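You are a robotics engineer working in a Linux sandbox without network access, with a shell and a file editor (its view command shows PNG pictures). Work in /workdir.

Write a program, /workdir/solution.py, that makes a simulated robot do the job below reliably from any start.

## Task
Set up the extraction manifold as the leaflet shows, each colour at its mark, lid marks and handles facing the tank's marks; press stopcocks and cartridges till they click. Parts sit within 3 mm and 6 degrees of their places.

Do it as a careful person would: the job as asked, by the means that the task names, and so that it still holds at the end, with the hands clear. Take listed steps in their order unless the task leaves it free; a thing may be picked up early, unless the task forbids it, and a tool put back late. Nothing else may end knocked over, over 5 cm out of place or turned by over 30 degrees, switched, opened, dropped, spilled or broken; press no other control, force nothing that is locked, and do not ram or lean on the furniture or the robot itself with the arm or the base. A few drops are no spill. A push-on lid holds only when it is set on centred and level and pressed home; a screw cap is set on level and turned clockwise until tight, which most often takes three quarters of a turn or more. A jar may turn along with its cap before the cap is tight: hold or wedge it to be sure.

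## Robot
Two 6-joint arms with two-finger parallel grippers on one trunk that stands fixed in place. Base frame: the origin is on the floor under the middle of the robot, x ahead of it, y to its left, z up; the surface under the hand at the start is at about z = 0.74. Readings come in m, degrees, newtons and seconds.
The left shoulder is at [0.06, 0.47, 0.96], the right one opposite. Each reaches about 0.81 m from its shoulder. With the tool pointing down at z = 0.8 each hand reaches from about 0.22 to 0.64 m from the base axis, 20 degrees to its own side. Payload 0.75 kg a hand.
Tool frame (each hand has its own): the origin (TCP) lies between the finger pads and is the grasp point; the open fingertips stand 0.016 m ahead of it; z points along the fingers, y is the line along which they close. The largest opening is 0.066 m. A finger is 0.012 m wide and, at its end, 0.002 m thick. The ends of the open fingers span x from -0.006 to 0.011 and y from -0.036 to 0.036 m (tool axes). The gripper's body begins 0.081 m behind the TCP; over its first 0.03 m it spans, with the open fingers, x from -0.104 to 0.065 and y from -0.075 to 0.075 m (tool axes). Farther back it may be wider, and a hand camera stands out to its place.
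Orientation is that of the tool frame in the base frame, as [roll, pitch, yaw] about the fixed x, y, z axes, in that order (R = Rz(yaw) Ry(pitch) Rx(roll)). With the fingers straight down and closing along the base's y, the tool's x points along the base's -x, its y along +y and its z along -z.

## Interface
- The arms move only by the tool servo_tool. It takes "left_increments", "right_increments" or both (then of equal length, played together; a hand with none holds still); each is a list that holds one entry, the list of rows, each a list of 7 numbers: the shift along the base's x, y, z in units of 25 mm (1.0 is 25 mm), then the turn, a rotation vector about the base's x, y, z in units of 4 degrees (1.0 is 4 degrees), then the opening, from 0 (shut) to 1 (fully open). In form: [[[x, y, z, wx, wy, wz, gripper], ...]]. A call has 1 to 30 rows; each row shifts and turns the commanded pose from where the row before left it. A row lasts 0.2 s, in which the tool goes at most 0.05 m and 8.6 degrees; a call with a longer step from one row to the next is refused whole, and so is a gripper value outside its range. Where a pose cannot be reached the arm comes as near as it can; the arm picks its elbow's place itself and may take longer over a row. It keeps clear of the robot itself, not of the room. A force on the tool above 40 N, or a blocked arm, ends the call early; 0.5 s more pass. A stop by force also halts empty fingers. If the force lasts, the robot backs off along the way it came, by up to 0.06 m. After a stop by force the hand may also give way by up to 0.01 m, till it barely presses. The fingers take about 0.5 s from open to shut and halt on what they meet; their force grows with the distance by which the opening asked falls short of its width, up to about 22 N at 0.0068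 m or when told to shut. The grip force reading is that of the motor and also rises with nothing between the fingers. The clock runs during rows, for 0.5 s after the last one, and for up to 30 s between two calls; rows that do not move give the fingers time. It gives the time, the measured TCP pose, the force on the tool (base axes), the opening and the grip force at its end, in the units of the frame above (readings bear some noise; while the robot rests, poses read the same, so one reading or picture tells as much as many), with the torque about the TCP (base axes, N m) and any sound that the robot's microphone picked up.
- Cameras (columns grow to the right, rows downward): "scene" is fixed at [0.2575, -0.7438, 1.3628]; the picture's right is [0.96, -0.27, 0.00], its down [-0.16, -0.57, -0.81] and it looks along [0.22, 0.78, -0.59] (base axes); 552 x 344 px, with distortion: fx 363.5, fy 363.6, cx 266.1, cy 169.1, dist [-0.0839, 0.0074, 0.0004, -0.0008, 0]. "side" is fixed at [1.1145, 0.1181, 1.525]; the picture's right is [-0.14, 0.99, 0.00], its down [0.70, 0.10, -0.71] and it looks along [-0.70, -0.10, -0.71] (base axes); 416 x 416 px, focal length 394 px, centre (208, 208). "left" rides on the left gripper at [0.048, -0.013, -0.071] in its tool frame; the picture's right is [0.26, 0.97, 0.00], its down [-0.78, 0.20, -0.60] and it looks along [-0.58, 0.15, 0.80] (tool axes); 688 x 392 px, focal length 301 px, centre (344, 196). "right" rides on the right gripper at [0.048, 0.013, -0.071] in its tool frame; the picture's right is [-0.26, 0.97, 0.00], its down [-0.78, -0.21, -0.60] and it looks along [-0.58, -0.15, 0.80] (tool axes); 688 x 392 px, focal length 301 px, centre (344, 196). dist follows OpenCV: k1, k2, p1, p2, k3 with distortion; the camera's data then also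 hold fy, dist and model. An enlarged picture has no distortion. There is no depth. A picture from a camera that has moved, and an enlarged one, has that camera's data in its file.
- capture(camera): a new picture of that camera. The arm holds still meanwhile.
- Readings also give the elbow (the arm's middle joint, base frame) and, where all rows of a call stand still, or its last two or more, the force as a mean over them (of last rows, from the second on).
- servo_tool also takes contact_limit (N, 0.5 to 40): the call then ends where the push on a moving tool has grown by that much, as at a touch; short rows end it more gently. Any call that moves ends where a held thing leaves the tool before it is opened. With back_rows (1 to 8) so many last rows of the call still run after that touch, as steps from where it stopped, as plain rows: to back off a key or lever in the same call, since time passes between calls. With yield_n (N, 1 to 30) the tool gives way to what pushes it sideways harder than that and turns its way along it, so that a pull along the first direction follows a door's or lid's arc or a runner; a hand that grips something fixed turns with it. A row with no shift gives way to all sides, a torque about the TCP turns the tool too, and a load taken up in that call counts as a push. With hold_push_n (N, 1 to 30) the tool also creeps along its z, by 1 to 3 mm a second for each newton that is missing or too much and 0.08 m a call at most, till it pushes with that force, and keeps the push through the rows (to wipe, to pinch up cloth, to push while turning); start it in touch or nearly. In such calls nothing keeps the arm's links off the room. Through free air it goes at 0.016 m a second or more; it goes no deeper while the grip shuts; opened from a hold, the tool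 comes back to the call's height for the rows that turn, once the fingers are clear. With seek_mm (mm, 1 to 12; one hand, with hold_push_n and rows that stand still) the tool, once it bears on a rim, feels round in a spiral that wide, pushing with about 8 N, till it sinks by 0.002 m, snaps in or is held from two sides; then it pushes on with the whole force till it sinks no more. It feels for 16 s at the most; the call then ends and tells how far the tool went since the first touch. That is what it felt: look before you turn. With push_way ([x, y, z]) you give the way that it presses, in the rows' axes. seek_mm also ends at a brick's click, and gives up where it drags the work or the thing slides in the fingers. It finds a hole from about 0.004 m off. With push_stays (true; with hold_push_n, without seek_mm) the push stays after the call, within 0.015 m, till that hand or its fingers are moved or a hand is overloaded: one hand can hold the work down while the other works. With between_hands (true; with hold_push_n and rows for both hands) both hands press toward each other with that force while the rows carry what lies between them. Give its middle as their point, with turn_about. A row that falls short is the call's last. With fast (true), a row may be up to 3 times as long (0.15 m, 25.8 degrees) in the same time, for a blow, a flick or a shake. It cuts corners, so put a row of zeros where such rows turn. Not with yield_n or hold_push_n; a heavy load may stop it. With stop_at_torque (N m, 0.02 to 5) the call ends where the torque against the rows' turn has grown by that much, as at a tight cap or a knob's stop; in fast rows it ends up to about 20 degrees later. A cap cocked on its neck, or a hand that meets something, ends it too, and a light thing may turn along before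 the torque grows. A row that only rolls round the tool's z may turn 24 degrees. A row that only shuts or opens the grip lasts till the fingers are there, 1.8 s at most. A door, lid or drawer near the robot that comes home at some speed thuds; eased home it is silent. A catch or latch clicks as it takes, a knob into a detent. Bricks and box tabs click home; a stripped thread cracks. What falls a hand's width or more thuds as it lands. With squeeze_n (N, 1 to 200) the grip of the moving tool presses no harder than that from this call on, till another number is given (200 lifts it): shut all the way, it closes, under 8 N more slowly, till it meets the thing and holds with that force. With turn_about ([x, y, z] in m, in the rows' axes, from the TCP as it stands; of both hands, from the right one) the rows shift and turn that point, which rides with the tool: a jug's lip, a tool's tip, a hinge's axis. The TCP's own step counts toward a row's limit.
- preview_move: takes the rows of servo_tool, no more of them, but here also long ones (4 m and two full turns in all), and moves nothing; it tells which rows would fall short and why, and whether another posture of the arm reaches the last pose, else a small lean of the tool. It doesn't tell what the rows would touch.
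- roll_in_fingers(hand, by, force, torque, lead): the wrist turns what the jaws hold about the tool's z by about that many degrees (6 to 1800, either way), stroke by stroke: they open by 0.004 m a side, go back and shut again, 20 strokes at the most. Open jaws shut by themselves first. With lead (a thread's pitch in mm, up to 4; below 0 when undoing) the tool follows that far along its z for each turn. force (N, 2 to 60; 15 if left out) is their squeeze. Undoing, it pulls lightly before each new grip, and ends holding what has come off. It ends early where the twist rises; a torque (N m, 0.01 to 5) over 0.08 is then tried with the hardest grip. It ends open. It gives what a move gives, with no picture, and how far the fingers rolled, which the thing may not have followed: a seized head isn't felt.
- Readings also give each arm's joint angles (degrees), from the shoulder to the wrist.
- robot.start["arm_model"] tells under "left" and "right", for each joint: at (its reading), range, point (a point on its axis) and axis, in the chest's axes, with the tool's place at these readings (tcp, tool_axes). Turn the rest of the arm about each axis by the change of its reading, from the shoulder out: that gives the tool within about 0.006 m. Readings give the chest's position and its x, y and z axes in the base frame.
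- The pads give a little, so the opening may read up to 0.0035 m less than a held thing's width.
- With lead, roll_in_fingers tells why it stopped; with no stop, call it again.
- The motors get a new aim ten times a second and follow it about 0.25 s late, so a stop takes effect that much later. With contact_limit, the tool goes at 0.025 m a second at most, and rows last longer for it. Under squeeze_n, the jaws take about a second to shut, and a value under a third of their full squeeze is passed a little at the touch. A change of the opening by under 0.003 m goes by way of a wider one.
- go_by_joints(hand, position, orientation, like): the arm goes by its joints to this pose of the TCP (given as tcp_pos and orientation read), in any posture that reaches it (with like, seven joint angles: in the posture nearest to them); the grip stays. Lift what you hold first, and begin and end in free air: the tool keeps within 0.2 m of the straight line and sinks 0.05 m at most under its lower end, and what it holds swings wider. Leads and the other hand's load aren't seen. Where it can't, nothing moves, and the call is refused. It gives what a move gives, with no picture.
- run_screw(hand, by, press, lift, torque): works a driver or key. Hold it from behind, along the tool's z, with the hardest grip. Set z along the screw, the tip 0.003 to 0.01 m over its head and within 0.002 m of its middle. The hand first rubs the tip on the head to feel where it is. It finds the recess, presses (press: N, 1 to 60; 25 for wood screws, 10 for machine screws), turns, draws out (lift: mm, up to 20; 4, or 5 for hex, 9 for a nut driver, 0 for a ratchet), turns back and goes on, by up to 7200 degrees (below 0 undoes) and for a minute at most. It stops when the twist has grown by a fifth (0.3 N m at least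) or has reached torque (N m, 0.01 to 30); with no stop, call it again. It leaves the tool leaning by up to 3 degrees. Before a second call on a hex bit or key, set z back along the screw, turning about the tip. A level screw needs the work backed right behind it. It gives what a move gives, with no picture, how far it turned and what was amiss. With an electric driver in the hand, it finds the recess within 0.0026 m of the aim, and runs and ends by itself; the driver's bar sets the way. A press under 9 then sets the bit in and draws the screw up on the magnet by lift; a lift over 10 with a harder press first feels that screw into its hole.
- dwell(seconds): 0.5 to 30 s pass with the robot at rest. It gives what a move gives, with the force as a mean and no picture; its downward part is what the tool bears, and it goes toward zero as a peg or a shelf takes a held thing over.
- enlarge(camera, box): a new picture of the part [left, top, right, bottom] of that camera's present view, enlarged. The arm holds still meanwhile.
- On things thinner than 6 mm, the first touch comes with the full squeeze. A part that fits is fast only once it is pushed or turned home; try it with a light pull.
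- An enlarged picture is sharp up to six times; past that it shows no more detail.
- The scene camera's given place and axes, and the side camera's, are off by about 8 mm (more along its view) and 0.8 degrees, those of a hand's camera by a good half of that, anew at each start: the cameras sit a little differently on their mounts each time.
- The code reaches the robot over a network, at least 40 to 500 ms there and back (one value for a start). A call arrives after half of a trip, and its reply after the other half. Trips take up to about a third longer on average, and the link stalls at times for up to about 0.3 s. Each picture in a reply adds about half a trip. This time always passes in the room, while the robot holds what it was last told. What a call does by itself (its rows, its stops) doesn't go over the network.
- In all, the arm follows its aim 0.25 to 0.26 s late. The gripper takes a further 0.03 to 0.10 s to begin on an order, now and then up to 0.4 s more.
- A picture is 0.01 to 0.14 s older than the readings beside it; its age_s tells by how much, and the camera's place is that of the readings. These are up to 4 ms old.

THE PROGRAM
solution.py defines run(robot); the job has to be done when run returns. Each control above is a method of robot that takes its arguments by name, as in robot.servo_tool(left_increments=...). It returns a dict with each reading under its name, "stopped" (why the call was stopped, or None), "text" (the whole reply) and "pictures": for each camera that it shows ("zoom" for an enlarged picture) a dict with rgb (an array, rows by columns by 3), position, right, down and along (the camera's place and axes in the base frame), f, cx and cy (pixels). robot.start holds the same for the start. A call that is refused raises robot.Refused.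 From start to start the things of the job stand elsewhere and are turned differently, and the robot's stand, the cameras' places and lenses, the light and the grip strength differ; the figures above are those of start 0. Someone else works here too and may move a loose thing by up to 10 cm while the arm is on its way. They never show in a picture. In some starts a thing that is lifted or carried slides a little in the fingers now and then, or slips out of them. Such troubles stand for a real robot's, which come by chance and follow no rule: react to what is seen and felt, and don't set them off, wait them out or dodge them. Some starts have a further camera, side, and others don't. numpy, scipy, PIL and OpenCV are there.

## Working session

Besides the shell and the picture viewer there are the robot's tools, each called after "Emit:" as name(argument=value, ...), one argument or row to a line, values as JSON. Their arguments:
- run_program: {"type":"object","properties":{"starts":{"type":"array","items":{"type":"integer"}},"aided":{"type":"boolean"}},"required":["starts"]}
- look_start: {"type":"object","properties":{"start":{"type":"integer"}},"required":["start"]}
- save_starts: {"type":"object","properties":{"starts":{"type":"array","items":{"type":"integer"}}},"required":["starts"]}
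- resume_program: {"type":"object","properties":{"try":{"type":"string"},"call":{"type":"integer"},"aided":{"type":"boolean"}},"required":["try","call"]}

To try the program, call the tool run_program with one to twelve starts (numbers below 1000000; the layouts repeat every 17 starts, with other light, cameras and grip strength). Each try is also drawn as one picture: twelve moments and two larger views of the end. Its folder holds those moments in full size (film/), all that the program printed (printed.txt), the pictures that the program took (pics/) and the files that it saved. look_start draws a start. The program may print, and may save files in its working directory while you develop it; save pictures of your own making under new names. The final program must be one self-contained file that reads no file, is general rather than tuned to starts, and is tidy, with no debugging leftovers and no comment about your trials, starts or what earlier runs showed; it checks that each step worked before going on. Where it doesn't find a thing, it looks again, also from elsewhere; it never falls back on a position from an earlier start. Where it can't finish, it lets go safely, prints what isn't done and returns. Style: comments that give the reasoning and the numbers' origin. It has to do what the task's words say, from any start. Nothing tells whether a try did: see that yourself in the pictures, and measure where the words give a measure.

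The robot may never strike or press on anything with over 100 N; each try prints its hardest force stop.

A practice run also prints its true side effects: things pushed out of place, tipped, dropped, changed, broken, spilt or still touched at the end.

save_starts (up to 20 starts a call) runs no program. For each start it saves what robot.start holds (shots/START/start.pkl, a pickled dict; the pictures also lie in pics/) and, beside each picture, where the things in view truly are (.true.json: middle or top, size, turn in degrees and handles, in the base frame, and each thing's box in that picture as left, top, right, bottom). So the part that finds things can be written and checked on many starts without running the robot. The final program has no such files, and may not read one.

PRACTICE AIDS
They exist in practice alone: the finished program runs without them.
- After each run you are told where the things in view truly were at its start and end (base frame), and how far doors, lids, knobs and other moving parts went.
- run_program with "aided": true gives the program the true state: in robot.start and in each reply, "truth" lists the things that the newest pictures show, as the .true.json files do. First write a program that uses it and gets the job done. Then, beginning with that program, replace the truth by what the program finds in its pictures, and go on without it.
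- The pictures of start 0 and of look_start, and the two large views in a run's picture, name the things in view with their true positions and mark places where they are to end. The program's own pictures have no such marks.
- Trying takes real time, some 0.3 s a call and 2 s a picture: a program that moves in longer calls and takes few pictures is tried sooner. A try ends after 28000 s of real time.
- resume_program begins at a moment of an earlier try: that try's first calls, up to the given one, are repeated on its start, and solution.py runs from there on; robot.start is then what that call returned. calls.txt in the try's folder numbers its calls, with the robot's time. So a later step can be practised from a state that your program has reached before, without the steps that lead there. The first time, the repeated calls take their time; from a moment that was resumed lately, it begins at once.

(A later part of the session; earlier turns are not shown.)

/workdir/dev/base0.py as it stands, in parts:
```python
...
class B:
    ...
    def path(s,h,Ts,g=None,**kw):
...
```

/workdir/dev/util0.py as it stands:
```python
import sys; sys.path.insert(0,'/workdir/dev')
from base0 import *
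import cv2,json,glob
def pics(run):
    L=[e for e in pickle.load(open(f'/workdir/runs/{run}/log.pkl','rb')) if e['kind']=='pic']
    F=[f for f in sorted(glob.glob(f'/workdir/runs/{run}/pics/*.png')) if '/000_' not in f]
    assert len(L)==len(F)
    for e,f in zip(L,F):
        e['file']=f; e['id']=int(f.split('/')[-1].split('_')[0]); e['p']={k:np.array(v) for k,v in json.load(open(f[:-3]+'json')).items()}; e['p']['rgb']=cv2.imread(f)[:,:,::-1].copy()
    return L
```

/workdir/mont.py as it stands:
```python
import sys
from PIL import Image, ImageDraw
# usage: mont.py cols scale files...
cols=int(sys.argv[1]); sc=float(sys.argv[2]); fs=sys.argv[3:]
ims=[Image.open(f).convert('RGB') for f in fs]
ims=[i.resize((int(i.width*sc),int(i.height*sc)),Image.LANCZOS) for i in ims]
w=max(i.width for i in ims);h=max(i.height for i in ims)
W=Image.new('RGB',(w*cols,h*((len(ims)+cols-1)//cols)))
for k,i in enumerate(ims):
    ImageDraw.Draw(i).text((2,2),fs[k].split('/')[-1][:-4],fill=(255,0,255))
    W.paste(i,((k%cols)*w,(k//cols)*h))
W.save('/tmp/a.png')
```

```bash
cd /workdir && cat > src/a_geometry.py <<'E'
import itertools

import cv2
import numpy as np
from scipy.optimize import least_squares
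from scipy.spatial.transform import Rotation

DEG = np.pi / 180
MM = 1e-3
UP = np.array([0.0, 0.0, 1.0])


# ------------------------------------------------------------------------------------------
# Rigid poses: 4 x 4 matrices in metres. Most helpers also take stacks of them.
# ------------------------------------------------------------------------------------------

def unit(v):
    v = np.asarray(v, float)
    return v / (np.linalg.norm(v, axis=-1, keepdims=True) + 1e-12)


def turn(axis, angle):
    """Pose that turns by angle about the x (0), y (1) or z (2) axis."""
    angle = np.asarray(angle, float)
    pose = np.tile(np.eye(4), angle.shape + (1, 1))
    i, j = (axis + 1) % 3, (axis + 2) % 3
    pose[..., i, i] = pose[..., j, j] = np.cos(angle)
    pose[..., j, i] = np.sin(angle)
    pose[..., i, j] = -np.sin(angle)
    return pose


def shift(x=0.0, y=0.0, z=0.0):
    place = np.stack(np.broadcast_arrays(x, y, z), -1).astype(float)
    pose = np.tile(np.eye(4), place.shape[:-1] + (1, 1))
    pose[..., :3, 3] = place
    return pose


def inverse(pose):
    out = np.array(pose, float)
    out[..., :3, :3] = np.swapaxes(pose[..., :3, :3], -1, -2)
    out[..., :3, 3] = -(out[..., :3, :3] @ pose[..., :3, 3:])[..., 0]
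    return out


def carry(pose, points):
    """Points given in the pose's frame, expressed in the outer frame."""
    points = np.asarray(points)
    if points.ndim == 1:
        return pose[..., :3, :3] @ points + pose[..., :3, 3]
    return points @ np.swapaxes(pose[..., :3, :3], -1, -2) + pose[..., None, :3, 3]


def nudged(pose, step):
    """The pose shifted by step[:3] and turned about its own origin by step[3:] (outer axes)."""
    out = pose.copy()
    out[:3, :3] = cv2.Rodrigues(np.array(step[3:], float))[0] @ pose[:3, :3]
    out[:3, 3] += step[:3]
    return out


def step_between(start, end):
    """The step with which nudged() takes start to end."""
    return np.r_[end[:3, 3] - start[:3, 3],
                 Rotation.from_matrix(end[:3, :3] @ start[:3, :3].T).as_rotvec()]


def apart(a, b):
    """Distance and angle between two poses."""
    step = step_between(a, b)
    return np.linalg.norm(step[:3]), np.linalg.norm(step[3:])


def angle_between(a, b):
    return np.arccos(np.clip(np.sum(unit(a) * unit(b), -1), -1, 1))


def heading(v):
    return np.arctan2(v[..., 1], v[..., 0])


def wrapped(angle):
    return (angle + np.pi) % (2 * np.pi) - np.pi


def cross(a, b):
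    """np.cross for rows of three, without its overhead."""
    return np.stack([a[..., 1] * b[..., 2] - a[..., 2] * b[..., 1],
                     a[..., 2] * b[..., 0] - a[..., 0] * b[..., 2],
                     a[..., 0] * b[..., 1] - a[..., 1] * b[..., 0]], -1)


E
cat > src/b_shapes.py <<'E'
# ------------------------------------------------------------------------------------------
# Shapes: every thing is a few convex solids, which serve both for seeing and for keeping clear.
# ------------------------------------------------------------------------------------------

# Paints, by rank: where two meet in a picture, the edge is sought by the one named first.
RED, YELLOW, GREEN, BLUE, DARK, WHITE, SLATE, GREY, PLAIN = range(9)
COLOURS = {RED: "red", YELLOW: "yellow", GREEN: "green", BLUE: "blue"}


class Block:
    """A convex solid with eight corners (mm), numbered like a cube's: 4 x + 2 y + z."""
    FACES = ((0, 1, 3, 2), (4, 6, 7, 5), (0, 4, 5, 1), (2, 3, 7, 6), (0, 2, 6, 4), (1, 5, 7, 3))

    def __init__(self, paint, corners):
        self.paint = paint
        self.corners = corners = np.asarray(corners, float) * MM
        planes = []
        for a, b, c, d in self.FACES:
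            normal = unit(cross(corners[c] - corners[a], corners[d] - corners[b]) / MM ** 2)
            normal *= np.sign(normal @ (corners[a] - corners.mean(0)))
            planes.append(np.r_[normal, (corners @ normal).max()])
        self.planes = np.array(planes)
        points, ways = [], []
        for a, bit in itertools.product(range(8), (1, 2, 4)):
            along = corners[a | bit] - corners[a]
            length = np.linalg.norm(along)
            under_print = not a & 1 and np.linalg.norm(corners[a | 1] - corners[a]) < 0.5 * MM
            if length > 2 * MM and not under_print:
                count = int(np.sqrt(length / MM) * 1.2)
                points += [corners[a] + along * (k + 0.7) / (count + 0.4) for k in range(count)]
                ways += [along / length] * count
        self.edges = np.array(points), np.array(ways)

    def skin(self, spacing):
        """Points all over the surface, at most spacing apart."""
        c = self.corners.reshape(2, 2, 2, 3)
        lengths = [np.linalg.norm(np.diff(c, axis=k), axis=-1).max() for k in range(3)]
        grid = np.stack(np.meshgrid(*[np.linspace(0, 1, int(n / spacing) + 2) for n in lengths]), -1)
        grid = grid.reshape(-1, 3)
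        grid = grid[((grid == 0) | (grid == 1)).any(1)]
        share = np.stack([1 - grid, grid], -1)
        return np.einsum("ni,nj,nk,ijkd->nd", share[:, 0], share[:, 1], share[:, 2], c)


def box(paint, xs, ys, zs):
    return Block(paint, list(itertools.product(xs, ys, zs)))


def span(size, middle=0.0):
    return middle - size / 2, middle + size / 2


class Round:
    """A cylinder or cut cone (mm) along the z of its frame; rims tells which rims show an edge."""

    def __init__(self, paint, zs, radius, top_radius=None, at=(0, 0), frame=np.eye(4), rims=(0, 1)):
        self.paint = paint
        self.frame = frame @ shift(at[0] * MM, at[1] * MM)
        self.zs = np.array(zs, float) * MM
        self.radii = np.array([radius, radius if top_radius is None else top_radius], float) * MM
        self.slope = np.diff(self.radii)[0] / np.diff(self.zs)[0]
        around = turn(2, np.arange(16) * np.pi / 8)
        outward, tangent = around[:, :3, 0], around[:, :3, 1]
        sides = np.c_[outward - self.slope * UP, np.full(16, self.radii[0] - self.slope * self.zs[0])]
        planes = np.r_[sides / np.hypot(1, self.slope), [[0, 0, -1, -self.zs[0]], [0, 0, 1, self.zs[1]]]]
        normals = planes[:, :3] @ self.frame[:3, :3].T
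        self.planes = np.c_[normals, planes[:, 3] + normals @ self.frame[:3, 3]]
        rings = [carry(self.frame, outward * r + UP * z) for r, z in zip(self.radii, self.zs)]
        self.corners = np.concatenate(rings)
        self.edges = (np.array([rings[k] for k in rims]).reshape(-1, 3),
                      np.tile(tangent @ self.frame[:3, :3].T, (len(rims), 1)))
        count = int(np.sqrt(np.diff(self.zs)[0] / MM) * 1.8) if np.diff(self.zs)[0] > 2 * MM else 0
        self.shares = (np.arange(count) + 0.7) / (count + 0.4)

    def flanks(self, eye):
        """Points and directions along the two lines at which the eye's rays graze the side."""
        local = (eye - self.frame[:3, 3]) @ self.frame[:3, :3]
        grazing = (self.radii[0] + self.slope * (local[2] - self.zs[0])) / (np.hypot(*local[:2]) + 1e-9)
        if abs(grazing) > 0.95 or not len(self.shares):
            return np.zeros((0, 3)), np.zeros((0, 3))
        angles = np.arctan2(local[1], local[0]) + np.arccos(grazing) * np.array([-1, 1])
        outward = np.cos(angles)[:, None] * self.frame[:3, 0] + np.sin(angles)[:, None] * self.frame[:3, 1]
        low, high = [self.frame[:3, 3] + outward * r + self.frame[:3, 2] * z
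                     for r, z in zip(self.radii, self.zs)]
        points = low[:, None] + (high - low)[:, None] * self.shares[:, None]
        return points.reshape(-1, 3), np.repeat(unit(high - low), len(self.shares), 0)

    def skin(self, spacing):
        low, high = self.corners.reshape(2, 16, 3)[:, ::1 if self.radii.max() > 1.3 * spacing else 2]
        shares = np.linspace(0, 1, int(np.diff(self.zs)[0] / spacing) + 2)
        return (low + (high - low) * shares[:, None, None]).reshape(-1, 3)


class Shape:
    """Several solids in one frame. Unseen ones, like glass, only count for keeping clear."""

    def __init__(self, solids, unseen=()):
        self.solids = list(solids)
        self.bodies = [s for s in self.solids + list(unseen) if np.ptp(s.corners, axis=0).min() > 0.5 * MM]
        self.planes = np.concatenate([s.planes for s in self.solids]).astype(np.float32)
        self.first_plane = np.cumsum([0] + [len(s.planes) for s in self.solids])
        self.paints = np.array([s.paint for s in self.solids])
        self.corners = np.concatenate([s.corners for s in self.solids + list(unseen)])
        self.middle = (self.corners.min(0) + self.corners.max(0)) / 2
        self.radius = np.linalg.norm(self.corners - self.middle, axis=1).max()
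        self.edges = [np.concatenate(part) for part in zip(*[s.edges for s in self.solids])]

    def cast(self, eye, points, shrink=0.0):
        """Where the ray from the eye to each point first meets the shape (1: at the point), and the paint."""
        normals = self.planes[:, :3]
        room = (self.planes[:, 3] - shrink - normals @ eye).astype(np.float32)[:, None]
        rate = normals @ (points - eye).astype(np.float32).T + np.float32(1e-12)
        reach = room / rate
        ins, outs = np.where(rate < 0, reach, np.float32(0)), np.where(rate > 0, reach, np.float32(1e9))
        hits = np.empty((len(self.solids), len(points)), np.float32)
        for k, (a, b) in enumerate(zip(self.first_plane, self.first_plane[1:])):
            enter = ins[a:b].max(0)
            hits[k] = np.where(enter < outs[a:b].min(0), enter, np.inf)
        nearest = hits.min(0)
        return nearest, np.where(np.isfinite(nearest), self.paints[hits.argmin(0)], PLAIN)

    def lines(self, eye):
        """Points and directions on all lines that may show as an edge from the eye."""
        parts = [self.edges] + [s.flanks(eye) for s in self.solids if isinstance(s, Round)]
        return [np.concatenate(part) for part in zip(*parts)]


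E
cat > src/d_vision.py <<'E'
# ------------------------------------------------------------------------------------------
# Seeing: a shape's outline is laid on the edges of one or more pictures.
# ------------------------------------------------------------------------------------------

# For each paint, the mix of red, green and blue that is higher inside it than beside it. The
# colours' mixes sum to zero, so that shade and gloss make no edges in them.
EDGE_MIX = np.array([[1, -.75, -.25], [.6, .4, -1], [-.6, 1, -.4], [-.5, -.5, 1], [-.3, -.4, -.3],
                     [.6, 0, .4], [-.4, -.3, -.3], [1.2, -2.2, 1.2], [0, 0, 0]], np.float32)
# The step in that mix, as a share of the local brightness, that counts as a full edge.
FULL_EDGE = np.array([.25, .25, .14, .22, .22, .16, .16, .16, 1], np.float32)
# Hue (degrees), hue tolerance and least saturation of the four colours. The mat is green too,
# with a saturation of 0.2 to 0.3; brass and wood have hues under 40.
COLOUR_RANGE = {RED: (0, 18, .28), YELLOW: (49, 13, .33), GREEN: (133, 24, .38), BLUE: (222, 17, .33)}


class View:
    """A picture with its camera: pose has x to the right, y down and z along the view."""

    def __init__(self, picture, pose, gains=1.0, screens=()):
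        self.pose = pose
        self.focal = float(picture["f"])
        self.centre = np.array([picture["cx"], picture["cy"]], float) - 0.5
        self.image = picture["rgb"].astype(np.float32) * np.float32(gains)
        self.size = np.array(self.image.shape[1::-1])
        self.screens = list(screens)  # (shape, pose) of what may hide the things looked for
        self._blurred, self._colours = {}, None

    def project(self, points):
        local = (points - self.pose[:3, 3]) @ self.pose[:3, :3]
        depth = np.maximum(local[..., 2], 1e-3)
        return self.centre + self.focal * local[..., :2] / depth[..., None], depth

    def rays(self, pixels):
        flat = (np.asarray(pixels, float) - self.centre) / self.focal
        return flat @ self.pose[:3, :2].T + self.pose[:3, 2]

    def at_height(self, pixels, height):
        rays = self.rays(pixels)
        return self.pose[:3, 3] + rays * ((height - self.pose[2, 3]) / np.minimum(rays[..., 2:], -1e-3))

    def within(self, pixels, margin=3):
        return ((pixels > margin) & (pixels < self.size - 1 - margin)).all(-1)

    def open_to(self, points):
        """Which points lie in the picture with none of the screens before them."""
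        shown = self.within(self.project(points)[0])
        for shape, pose in self.screens:
            if shown.any():
                back = inverse(pose)
                hit, _ = shape.cast(carry(back, self.pose[:3, 3]), carry(back, points[shown]))
                shown[shown] = hit > 0.995
        return shown

    def blurred(self, sigma):
        if sigma not in self._blurred:
            self._blurred[sigma] = cv2.GaussianBlur(self.image, (0, 0), sigma)
        return self._blurred[sigma]

    def colours(self):
        """How surely each pixel is red, yellow, green or blue, from 0 to 1."""
        if self._colours is None:
            hue, saturation, value = cv2.split(cv2.cvtColor(self.blurred(0.8), cv2.COLOR_RGB2HSV))
            saturation = saturation * value / (value + 6)
            self._colours = np.dstack([
                np.clip((width - np.abs((hue - middle + 180) % 360 - 180)) / 6 + 0.5, 0, 1)
                * np.clip((saturation - least) / 0.1 + 0.5, 0, 1) * (value > 30)
                for middle, width, least in COLOUR_RANGE.values()]).astype(np.float32)
        return self._colours

    def patches(self, mask, least=4):
        """Middle and area of the connected patches of a mask."""
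        _, _, stats, middles = cv2.connectedComponentsWithStats(mask.astype(np.uint8))
        keep = 1 + np.flatnonzero(stats[1:, cv2.CC_STAT_AREA] >= least)
        return middles[keep], stats[keep, cv2.CC_STAT_AREA]


def pick_pixels(image, pixels):
    pixels = pixels.astype(np.float32)
    return cv2.remap(image, pixels[..., 0], pixels[..., 1], cv2.INTER_LINEAR, borderMode=cv2.BORDER_REPLICATE)


class Outline:
    """The edge points that a view should show of a shape, each with its normal and inner paint."""

    def __init__(self, view, shape, pose, screened=True):
        back = inverse(pose)
        eye = carry(back, view.pose[:3, 3])
        local, ways = shape.lines(eye)
        index = np.arange(len(local))
        if screened:
            index = index[view.open_to(carry(pose, local))]
        index = index[shape.cast(eye, local[index], shrink=0.25 * MM)[0] > 1]
        points = carry(pose, local[index])
        pixels, depth = view.project(points)
        along = view.project(points + ways[index] @ pose[:3, :3].T * 1e-4)[0] - pixels
        end_on = np.linalg.norm(along, axis=1) < 0.2 * 1e-4 * view.focal / depth
        normals = unit(along)[:, ::-1] * [1, -1]
        aside = normals @ (back[:3, :3] @ view.pose[:3, :2]).T
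        aside *= np.maximum(0.5 * MM, 1.3 * depth / view.focal)[:, None]
        _, paints = shape.cast(eye, np.r_[local[index] - aside, local[index] + aside])
        before, after = paints.reshape(2, -1)
        keep = (before != after) & ~end_on
        self.index, self.points, self.pixels, self.depth = index[keep], points[keep], pixels[keep], depth[keep]
        self.normals = (normals * np.where(before < after, 1, -1)[:, None])[keep]  # from inside to outside
        self.paints = np.minimum(before, after)[keep]
        self.view = view

    def contrast(self, pixels, gap, sigma):
        """The step in each point's mix across the pixels (points by tries), and that as a share of a full edge."""
        across = self.normals[:, None] * gap
        image = self.view.blurred(sigma)
        inner, outer = pick_pixels(image, pixels - across), pick_pixels(image, pixels + across)
        step = ((inner - outer) @ EDGE_MIX[self.paints][:, :, None])[..., 0]
        share = step / ((inner + outer) @ np.full(3, 1 / 6, np.float32) + 12) / FULL_EDGE[self.paints][:, None]
        tinted = np.flatnonzero(self.paints <= BLUE)
        if len(tinted):
            sure = pick_pixels(self.view.colours(), (pixels - across - self.normals[:, None])[tinted])
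            share[tinted] *= np.minimum(2 * sure[np.arange(len(tinted)), :, self.paints[tinted]], 1)
        white = self.paints == WHITE
        if white.any():
            red, green, blue = cv2.split(pick_pixels(image, (pixels - across - self.normals[:, None])[white]))
            low, high = np.minimum(np.minimum(red, green), blue), np.maximum(np.maximum(red, green), blue)
            share[white] = np.minimum(share[white], 1.5) * np.clip((low / (high + 6) - 0.72) / 0.08, 0, 1)
        return step, share * self.view.within(pixels, 1)

    def best_shift(self, reach, stride):
        """The shift in the picture, up to reach pixels, at which the most points lie on edges, and their count."""
        line = np.arange(-int(reach / stride), int(reach / stride) + 1) * stride
        shifts = np.stack(np.meshgrid(line, line), -1).reshape(-1, 2)
        shifts = shifts[np.linalg.norm(shifts, axis=1) <= reach + 1e-6].astype(np.float32)
        pixels = self.pixels.astype(np.float32)[:, None] + shifts
        _, share = self.contrast(pixels, max(1.0, 0.9 * stride), round(max(0.8, 0.35 * stride), 1))
        votes = np.clip(share, -0.3, 1).sum(0)
        return shifts[votes.argmax()], votes.max()

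    def nearest_edges(self, reach):
        """For each point, how far out along its normal the picture's edge lies (pixels), and how strong it is."""
        stride = max(1.0, reach / 8)
        offsets = np.arange(-round(reach / stride) - 1, round(reach / stride) + 2) * stride
        pixels = self.pixels[:, None] + self.normals[:, None] * offsets[:, None]
        step, share = self.contrast(pixels, 1.2 * stride, 0.8 if stride < 2 else 1.5)
        peak = (step[:, 1:-1] >= step[:, :-2]) & (step[:, 1:-1] >= step[:, 2:])
        merit = peak * np.sqrt(np.clip(share[:, 1:-1], 0, 2)) / (1 + 0.6 * (offsets[1:-1] / reach) ** 2)
        rows, best = np.arange(len(step)), merit.argmax(1) + 1
        a, b, c = step[rows, best - 1], step[rows, best], step[rows, best + 1]
        between = np.clip(0.5 * (c - a) / np.maximum(2 * b - a - c, 1e-3), -0.5, 0.5)
        strength = np.clip((share[rows, best] - 0.2) / 0.5, 0, 1) * peak[rows, best - 1]
        return offsets[best] + between * stride, strength

    def rates(self, origin):
        """Pixels that each point moves along its normal for a step of the shape about the origin."""
        slant = np.sum(self.normals * (self.pixels - self.view.centre), 1) / self.view.focal
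        rate = np.c_[self.normals, -slant] @ self.view.pose[:3, :3].T * (self.view.focal / self.depth)[:, None]
        return np.c_[rate, cross(self.points - origin, rate)]


class Fit:
    """A pose found in pictures. Of count outline points the share support lies on edges."""

    def __init__(self, pose, support=0.0, count=0, information=np.zeros((6, 6))):
        self.pose, self.support, self.count, self.information = pose, support, count, information

    @property
    def merit(self):
        """Support, marked down where so few points show that they might lie on edges by chance."""
        return self.support * self.count / (self.count + 8)


def belief(across, height, lean, spin):
    """Inverse covariance of a pose known to so many mm across and in height, and degrees of lean and spin."""
    return np.diag(np.array([across * MM, across * MM, height * MM, lean * DEG, lean * DEG, spin * DEG]) ** -2.0)


def refine(views, shape, pose, prior, reach=3 * MM, expected=None):
    """Fit the shape's pose to the views' edges, from a guess that is off by up to reach in the pictures."""
    expected = pose if expected is None else expected
    fit = Fit(pose)
    for share in (1, 0.7, 0.45, 0.25, 0.12, 0.05, 0):
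        information, pull, hits, count = np.zeros((6, 6)), np.zeros(6), 0.0, 0
        found = []
        for view in views:
            outline = Outline(view, shape, pose)
            if len(outline.points) < 6:
                continue
            per_metre = view.focal / np.median(outline.depth)
            # Rounded corners and facets put real edges some 0.1 mm off the plain solids' edges.
            noise = np.hypot(0.4, 0.1 * MM * per_metre)
            window = max(4 * noise, 2.0, share * reach * per_metre)
            offsets, strength = outline.nearest_edges(window)
            found.append((outline.rates(pose[:3, 3]), offsets, strength, max(noise, window / 4)))
            hits += np.sum(strength * (np.abs(offsets) < 2.6 * noise))
            count += len(offsets)
        if not found:
            return Fit(pose)
        step = np.zeros(6)
        for slack in (2.5, 1.5, 1.2):
            information[:], pull[:] = 0, 0
            for rates, offsets, strength, scale in found:
                weight = strength / scale ** 2 / (1 + ((offsets - rates @ step) / (slack * scale)) ** 2) ** 2
                information += rates.T @ (rates * weight[:, None])
                pull += rates.T @ (weight * offsets)
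            step = np.linalg.solve(information + prior, pull + prior @ step_between(pose, expected))
        pose = nudged(pose, step)
        fit = Fit(pose, hits / count, count, information)
    return fit


def slide(view, shape, pose, reach, stride, level=True):
    """Move the pose, level or else across the view, to where its outline matches best; also gives the match."""
    outline = Outline(view, shape, pose, screened=False)
    if len(outline.points) < 6:
        return pose, 0.0
    middle = outline.points.mean(0)
    pixel, depth = view.project(middle)
    per_metre = view.focal / depth
    offset, votes = outline.best_shift(reach * per_metre, max(1.2, stride * per_metre))
    if level and view.rays(pixel + offset)[2] < -0.3:
        moved = view.at_height(pixel + offset, middle[2])
    else:
        moved = view.pose[:3, 3] + view.rays(pixel + offset) * depth
    return shift(*(moved - middle)) @ pose, votes / (len(outline.points) + 8)


E
cat > dev/models0.py <<'E'
P0=dict(
 lid=dict(z0=22,z1=32.5,top=40.5,pr=5.5,pitch=36,my=-19,mw=20,mh=12,lx=110,ly=22,lr=3,L=236,W=60),
 tank=dict(L=256,W=110,H=8,sy=-43,sw=16,sl=144,pitch=36,mw=20,mh=13,bx=0),
 rack=dict(L=222,W=46,z1=3,z2=20,z3=52,t=3,px=97,pr=5,hr=8.8,pitch=36,H=90),
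 tube=dict(r=8.1,b0=60,b1=76),
 cock=dict(tr=2,z1=6,z2=20,H=29,r1=6,r2=5.5,hz=12.5,hr=3.5,y0=10,y1=14,bl=16,bt=5),
 cart=dict(tr=2,z1=6,z2=11,cr=4,r=7.75,b0=48,b1=64,fz=71,H=73,fr=10),
 b2=dict(L=220,W=170,H=8,cy=55,cr=11.5,ch=38,py=-30,pr=5.5,ph=20,pitch=52,ly=-72,lw=16,ll=100),
 b1=dict(L=260,W=250,H=8,cy=-75,cr=12,ch=32,pitch=52,ly=-112,lw=16,ll=100,r=8.1,b0=60,b1=76))
def mk(kind,**p):
    g=type('P',(),{**P0[kind],**p}); S=[]; c=p.get('c',RED)
    if kind=='lid':
        S=[box(WHITE,span(g.L),span(g.W),(g.z0,g.z1))]
        for k in range(4):
            x=(k-1.5)*g.pitch; S+=[Round(DARK,(g.z1,g.top),g.pr,at=(x,0)),box(k,span(g.mw,x),span(g.mh,g.my),(g.z1,g.z1+.1))]
        S+=[Round(DARK,(4,g.z0),g.lr,at=(a*g.lx,b*g.ly),rims=()) for a in(-1,1) for b in(-1,1)]
    if kind=='tank':
        S=[box(DARK,span(g.L,g.bx),span(g.W),(0,g.H)),box(WHITE,span(g.sl),span(g.sw,g.sy),(g.H,g.H+.1))]+[box(k,span(g.mw,(k-1.5)*g.pitch),span(g.mh,g.sy),(g.H+.1,g.H+.2)) for k in range(4)]
    if kind=='rack':
        S=[box(WHITE,span(g.L),span(g.W),(z-g.t,z)) for z in (g.z1,g.z2,g.z3)]+[Round(WHITE,(g.z3,g.H),g.pr,at=(a*g.px,0)) for a in(-1,1)]+[Round(PLAIN,(g.z3,g.z3+.1),g.hr,at=((k-1.5)*g.pitch,0),rims=(1,)) for k in range(4)]
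    if kind=='tube': S=[Round(c,(g.b0,g.b1),g.r)]
    if kind=='cock':
        S=[Round(WHITE,(.6,g.z1),g.tr,rims=()),Round(WHITE,(0,.6),g.tr-.6,g.tr,rims=(0,)),Round(WHITE,(g.z1,g.z2),g.r1),Round(WHITE,(g.z2,g.H),g.r2),Round(c,(4.5,g.y0),g.hr,frame=shift(z=g.hz*MM)@turn(0,90*DEG),rims=()),box(c,span(g.bl),(-g.y1,-g.y0),span(g.bt,g.hz))]
    if kind=='cart':
        S=[Round(WHITE,(.6,g.z1),g.tr,rims=()),Round(WHITE,(0,.6),g.tr-.6,g.tr,rims=(0,)),Round(WHITE,(g.z1,g.z2),g.cr,g.r,rims=(0,)),Round(WHITE,(g.z2,g.b0),g.r,rims=(0,)),Round(c,(g.b0,g.b1),g.r+.1),Round(WHITE,(g.b1,g.fz),g.r,rims=()),Round(WHITE,(g.fz,g.H),g.fr)]
    if kind in('b1','b2'):
        S=[box(GREY,span(g.L),span(g.W),(g.H-.3,g.H)),box(WHITE,span(g.ll),span(g.lw,g.ly),(g.H,g.H+.1))]
        for k in range(4):
            x=(k-1.5)*g.pitch; S.append(Round(SLATE,(g.H,g.ch),g.cr,at=(x,g.cy)))
            if kind=='b2': S.append(Round(SLATE,(g.H,g.ph),g.pr,at=(x,g.py)))
            else: S.append(Round((YELLOW,BLUE,RED,GREEN)[k],(8+g.b0,8+g.b1),g.r,at=(x,g.cy)))
    return Shape(S)
E
cat > dev/v0.py <<'E'
import sys; sys.path.insert(0,'/workdir/dev')
import util0, base0, json, glob, pickle, time
for f in ('src/a_geometry.py','src/b_shapes.py','src/d_vision.py','dev/models0.py'): exec(compile(open('/workdir/'+f).read(),f,'exec'))
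np.set_printoptions(precision=2,suppress=True,linewidth=170)
def campose(p):
    T=np.eye(4); U,_,V=np.linalg.svd(np.c_[p['right'],p['down'],p['along']]); T[:3,:3]=U@V; T[:3,3]=p['position']; return T
def truth(s):
    T={}
    for f in glob.glob(f'/workdir/shots/{s}/pics/*.true.json'):
        for t in json.load(open(f))['things']: T[t['name']]=t
    return T
def draw(view,items,sc=1.0):
    im=cv2.resize(np.clip(view.image,0,255).astype(np.uint8)[:,:,::-1].copy(),None,fx=sc,fy=sc,interpolation=cv2.INTER_AREA if sc<1 else cv2.INTER_CUBIC)
    for shape,pose in items:
        for u in Outline(view,shape,pose).pixels: cv2.circle(im,tuple((((u+.5)*sc-.5)*8).astype(int)),10,(255,0,255),-1,cv2.LINE_AA,3)
    return im
def grid(ims,cols,f='/tmp/a.png'):
    h=max(i.shape[0] for i in ims); w=max(i.shape[1] for i in ims); W=np.zeros((h*-(-len(ims)//cols),w*cols,3),np.uint8)
    for k,i in enumerate(ims): W[k//cols*h:k//cols*h+i.shape[0],k%cols*w:k%cols*w+i.shape[1]]=i
    cv2.imwrite(f,W)
def shapefit(kind,obs,names,fixed={},rounds=4):
    "obs: list of [view,pose,extra]; optimise named params and all poses"
    p={n:P0[kind][n] for n in names}
    for it in range(rounds):
        rows=[];rhs=[];N=len(names)
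        for i,o in enumerate(obs):
            v,T,ex=o; S=mk(kind,**p,**ex); ol=Outline(v,S,T)
            if len(ol.points)<6: continue
            ppm=v.focal/np.median(ol.depth)
            win=max(2.5,[2.5,1.5,1,.6,.5,.4,.4,.4][it]*MM*ppm*(1 if kind in('cock','cart') else 2))
            off,st=ol.nearest_edges(win); J=np.zeros((len(off),N+6*len(obs))); J[:,N+6*i:N+6*i+6]=ol.rates(T[:3,3])*[MM,MM,MM,DEG,DEG,DEG]
            eye=carry(inverse(T),v.pose[:3,3]); base=S.lines(eye)[0]
            for k,n in enumerate(names):
                for e in (1e-3,-1e-3):
                    L=mk(kind,**{**p,n:p[n]+e},**ex).lines(eye)[0]
                    if len(L)==len(base): J[:,k]=np.sum((v.project(carry(T,L[ol.index]))[0]-ol.pixels)*ol.normals,1)/e; break
            w=np.sqrt(st)/(win/3); rows.append(J*w[:,None]); rhs.append(off*w)
        A=np.vstack(rows);b=np.concatenate(rhs); x=np.zeros(A.shape[1])
        for k in range(5):
            w=1/(1+((b-A@x)/(2 if k==0 else .7))**2); H=(A.T*w)@A+np.eye(len(x))*.02; x=np.linalg.solve(H,(A.T*w)@b)
        for k,n in enumerate(names): p[n]+=x[k]
        for i,o in enumerate(obs): o[1]=nudged(o[1],x[N+6*i:N+6*i+6]*[MM,MM,MM,DEG,DEG,DEG])
    sd=np.sqrt(np.diag(np.linalg.inv(H)))
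    print(kind,' '.join(f'{n}={p[n]:.2f}({sd[k]:.2f})' for k,n in enumerate(names))); P0[kind].update(p)
def flat(t,dx=0): return shift(t['centre'][0],t['centre'][1],t['foot_top_z'][0])@turn(2,t['yaw']*DEG)@shift(dx)
E
cat > dev/g1.py <<'E'
from v0 import *
kind=sys.argv[1]; name=dict(lid='manifold lid',tank='glass manifold tank',rack='white tube rack',b1='manifold tube board',b2='x')[kind]
obs=[]; S=mk(kind); t0=time.time()
for run in ('006_start0','006_start14','005_start14','005_start9','005_start1','005_start6'):
    s=int(run.split('start')[1]); T=truth(s); T['x']={0:dict(centre=[.527,-.335],yaw=-88),14:dict(centre=[.475,-.31],yaw=-90),1:dict(centre=[.427,-.315],yaw=-95),6:dict(centre=[.425,-.31],yaw=-90),9:dict(centre=[.475,-.26],yaw=-90)}[s]; T['x']['foot_top_z']=[.74]
    P=flat(T[name],-.016 if kind=='tank' else 0)
    for e in util0.pics(run):
        v=View(e['p'],campose(e['p']))
        if not v.within(v.project(carry(P,S.middle))[0],-80): continue
        Q,m=slide(v,S,P,.04,.002,level=False); f=refine([v],S,Q,belief(15,15,3,3),4*MM); f=refine([v],S,f.pose,belief(15,15,3,3),3*MM)
        if f.merit>float(sys.argv[2]): obs.append([v,f.pose,{}]); print(run,e['id'],f'{f.support:.2f}',f.count,end='; ')
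print(time.time()-t0)
shapefit(kind,obs,sys.argv[3].split(','),rounds=3);shapefit(kind,obs,sys.argv[3].split(','),rounds=6)
obs.sort(key=lambda o:-o[0].focal/np.linalg.norm(o[1][:3,3]-o[0].pose[:3,3]))
grid([draw(v,[(mk(kind),T)],.7) for v,T,_ in obs[:6]],3,f'/tmp/{kind}.png')
E
cd dev; python3 g1.py lid .4 z0,z1,top,pr,pitch,my,mw,mh,lx,ly,lr,W;  python3 g1.py tank .3 L,H,sy,sw,sl,mw,mh,bx,W; python3 g1.py rack .3 z2,z3,px,pr,hr,H,W,pitch; cd ..; python3 mont.py 1 1 /tmp/lid.png /tmp/tank.png /tmp/rack.png
```

```text
006_start0 25 0.82 360; 006_start0 26 0.48 281; 006_start0 28 0.43 199; 006_start0 38 0.51 274; 006_start0 69 0.55 185; 006_start0 70 0.45 279; 006_start14 8 0.58 255; 006_start14 9 0.45 224; 006_start14 11 0.49 120; 006_start14 29 0.43 260; 006_start14 47 0.57 224; 006_start14 48 0.65 224; 006_start14 49 0.63 226; 006_start14 58 0.45 235; 005_start14 9 0.67 89; 005_start14 12 0.51 110; 005_start14 19 0.45 224; 005_start14 25 0.64 215; 005_start14 32 0.54 199; 005_start14 43 0.53 252; 005_start14 46 0.45 228; 005_start14 48 0.50 212; 005_start14 54 0.44 195; 005_start14 62 0.54 236; 005_start14 75 0.43 263; 005_start9 9 0.45 88; 005_start9 11 0.62 263; 005_start9 12 0.60 108; 005_start9 18 0.51 194; 005_start9 21 0.51 153; 005_start9 41 0.57 174; 005_start9 48 0.47 180; 005_start9 57 0.49 176; 005_start9 60 0.46 177; 005_start9 62 0.48 178; 005_start9 70 0.62 275; 005_start9 72 0.63 275; 005_start9 78 0.65 287; 005_start9 83 0.62 290; 005_start9 93 0.57 289; 005_start9 100 0.61 271; 005_start9 103 0.66 275; 005_start9 110 0.67 223; 005_start1 9 0.52 47; 005_start1 19 0.47 233; 005_start1 22 0.47 174; 005_start1 35 0.52 173; 005_start1 39 0.60 166; 005_start1 42 0.54 161; 005_start1 49 0.42 186; 005_start1 51 0.60 182; 005_start1 54 0.53 189; 005_start1 61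 0.42 220; 005_start1 68 0.60 274; 005_start1 73 0.68 282; 005_start1 75 0.67 295; 005_start1 80 0.62 290; 005_start1 91 0.41 257; 005_start1 93 0.55 286; 005_start1 100 0.60 271; 005_start6 12 0.48 204; 005_start6 13 0.42 274; 005_start6 18 0.47 234; 005_start6 21 0.43 191; 005_start6 24 0.44 205; 005_start6 27 0.66 175; 005_start6 29 0.41 234; 005_start6 34 0.45 175; 005_start6 38 0.59 175; 005_start6 41 0.66 162; 005_start6 48 0.62 185; 005_start6 50 0.66 181; 005_start6 60 0.51 236; 005_start6 67 0.50 276; 005_start6 72 0.65 269; 005_start6 74 0.62 274; 005_start6 79 0.58 284; 005_start6 92 0.51 274; 005_start6 101 0.42 267; 005_start6 103 0.60 262; 16.2268328666687
lid z0=20.17(0.82) z1=30.12(0.81) top=38.16(0.81) pr=5.70(0.01) pitch=40.13(0.03) my=-21.10(0.03) mw=20.67(0.06) mh=9.83(0.04) lx=108.65(0.15) ly=20.18(0.06) lr=3.68(0.04) W=59.64(0.06)
lid z0=21.32(0.81) z1=30.99(0.80) top=39.04(0.80) pr=5.71(0.01) pitch=40.13(0.02) my=-21.07(0.03) mw=20.68(0.06) mh=9.85(0.04) lx=108.55(0.12) ly=20.08(0.05) lr=3.72(0.03) W=59.58(0.06)
006_start0 11 0.90 21; 006_start0 18 0.99 20; 006_start0 25 0.52 182; 006_start0 26 0.40 152; 006_start0 27 0.60 88; 006_start0 38 0.51 166; 006_start0 49 0.38 51; 006_start0 60 0.51 65; 006_start0 69 0.72 152; 006_start14 8 0.39 171; 006_start14 10 0.62 51; 006_start14 22 0.55 59; 006_start14 23 0.59 63; 006_start14 29 0.49 177; 006_start14 38 0.52 173; 006_start14 47 0.44 182; 006_start14 48 0.39 104; 006_start14 49 0.46 149; 006_start14 58 0.45 177; 006_start14 59 0.46 37; 005_start14 9 0.45 159; 005_start14 15 0.47 85; 005_start14 25 0.53 156; 005_start14 28 0.60 191; 005_start14 32 0.61 108; 005_start14 36 0.65 101; 005_start14 39 0.35 176; 005_start14 43 0.35 177; 005_start14 48 0.56 104; 005_start14 54 0.56 116; 005_start14 62 0.38 191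; 005_start14 68 0.61 129; 005_start14 75 0.59 173; 005_start14 79 0.60 108; 005_start14 83 0.61 177; 005_start14 89 0.56 102; 005_start14 92 0.46 75; 005_start14 96 0.66 175; 005_start14 99 0.62 141; 005_start14 102 0.32 153; 005_start14 106 0.55 151; 005_start14 111 0.52 90; 005_start9 12 0.42 177; 005_start9 13 0.47 130; 005_start9 18 0.35 177; 005_start9 70 0.53 142; 005_start9 72 0.46 164; 005_start9 76 0.55 140; 005_start9 78 0.57 143; 005_start9 81 0.47 183; 005_start9 83 0.51 152; 005_start9 87 0.56 103; 005_start9 100 0.48 35; 005_start1 13 0.52 176; 005_start1 28 0.37 178; 005_start1 57 0.45 178; 005_start1 61 0.33 162; 005_start1 68 0.54 164; 005_start1 71 0.59 139; 005_start1 73 0.59 137; 005_start1 75 0.64 140; 005_start1 78 0.55 175; 005_start1 80 0.58 148; 005_start1 83 0.49 153; 005_start1 87 0.55 109; 005_start1 91 0.59 170; 005_start1 93 0.61 173; 005_start1 97 0.56 91; 005_start1 100 0.46 87; 005_start1 104 0.55 88; 005_start1 106 0.61 135; 005_start6 9 0.66 162; 005_start6 12 0.34 180; 005_start6 18 0.36 176; 005_start6 48 0.46 177; 005_start6 67 0.56 122; 005_start6 70 0.62 86; 005_start6 72 0.58 35; 005_start6 74 0.58 49; 005_start6 77 0.45 172; 005_start6 79 0.54 119; 005_start6 82 0.52 150; 005_start6 86 0.57 127; 005_start6 90 0.54 153; 005_start6 92 0.58 125; 005_start6 96 0.54 160; 005_start6 98 0.47 141; 005_start6 101 0.58 104; 005_start6 103 0.62 135; 8.686379194259644
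tank L=242.05(0.35) H=7.56(0.09) sy=-41.64(0.11) sw=15.89(0.05) sl=153.53(0.21) mw=19.81(0.06) mh=11.92(0.05) bx=0.74(0.14) W=105.58(0.20)
tank L=229.98(0.19) H=6.45(0.07) sy=-38.59(0.07) sw=15.21(0.04) sl=153.30(0.12) mw=19.80(0.04) mh=11.40(0.04) bx=0.11(0.09) W=99.42(0.14)
006_start0 25 0.53 304; 006_start0 26 0.49 310; 006_start0 27 0.45 313; 006_start0 69 0.54 307; 006_start0 70 0.43 303; 006_start0 71 0.41 294; 006_start0 72 0.52 255; 006_start0 80 0.57 145; 006_start0 81 0.54 144; 006_start14 8 0.35 215; 006_start14 58 0.58 205; 005_start14 10 0.53 134; 005_start14 14 0.46 189; 005_start14 22 0.55 133; 005_start14 28 0.57 133; 005_start14 36 0.43 212; 005_start14 51 0.48 138; 005_start14 68 0.37 228; 005_start14 75 0.65 190; 005_start14 83 0.36 169; 005_start14 106 0.52 148; 005_start9 12 0.55 207; 005_start9 13 0.50 209; 005_start9 18 0.78 247; 005_start9 70 0.53 193; 005_start9 76 0.57 180; 005_start9 78 0.48 152; 005_start9 81 0.32 181; 005_start9 83 0.35 206; 005_start9 93 0.32 181; 005_start1 9 0.67 40; 005_start1 13 0.65 52; 005_start1 14 0.57 166; 005_start1 15 0.54 166; 005_start1 19 0.60 227; 005_start1 22 0.36 121; 005_start1 25 0.46 38; 005_start1 28 0.64 88; 005_start1 35 0.42 103; 005_start1 39 0.58 194; 005_start1 42 0.63 98; 005_start1 49 0.59 141; 005_start1 51 0.53 116; 005_start1 54 0.43 117; 005_start1 57 0.54 87; 005_start1 61 0.35 173; 005_start1 75 0.78 171; 005_start1 80 0.59 218; 005_start1 91 0.80 188; 005_start1 93 0.54 180; 005_start1 100 0.71 211; 005_start6 9 0.55 59; 005_start6 10 0.49 180; 005_start6 11 0.50 144; 005_start6 12 0.51 129; 005_start6 13 0.57 175; 005_start6 14 0.57 159; 005_start6 18 0.69 236; 005_start6 21 0.40 126; 005_start6 24 0.50 22; 005_start6 34 0.38 111; 005_start6 38 0.71 191; 005_start6 41 0.66 94; 005_start6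 45 0.35 144; 005_start6 48 0.55 141; 005_start6 50 0.37 115; 005_start6 53 0.33 80; 005_start6 67 0.53 209; 005_start6 72 0.55 215; 005_start6 74 0.76 248; 005_start6 79 0.69 243; 005_start6 90 0.57 184; 005_start6 92 0.74 248; 005_start6 101 0.79 245; 005_start6 103 0.68 218; 7.78781795501709
rack z2=17.42(0.09) z3=49.46(0.11) px=94.12(0.08) pr=6.16(0.03) hr=8.38(0.02) H=89.32(0.15) W=46.52(0.05) pitch=40.04(0.03)
rack z2=17.33(0.06) z3=49.10(0.10) px=94.09(0.07) pr=6.14(0.03) hr=8.42(0.02) H=88.93(0.14) W=46.47(0.05) pitch=40.04(0.03)
```

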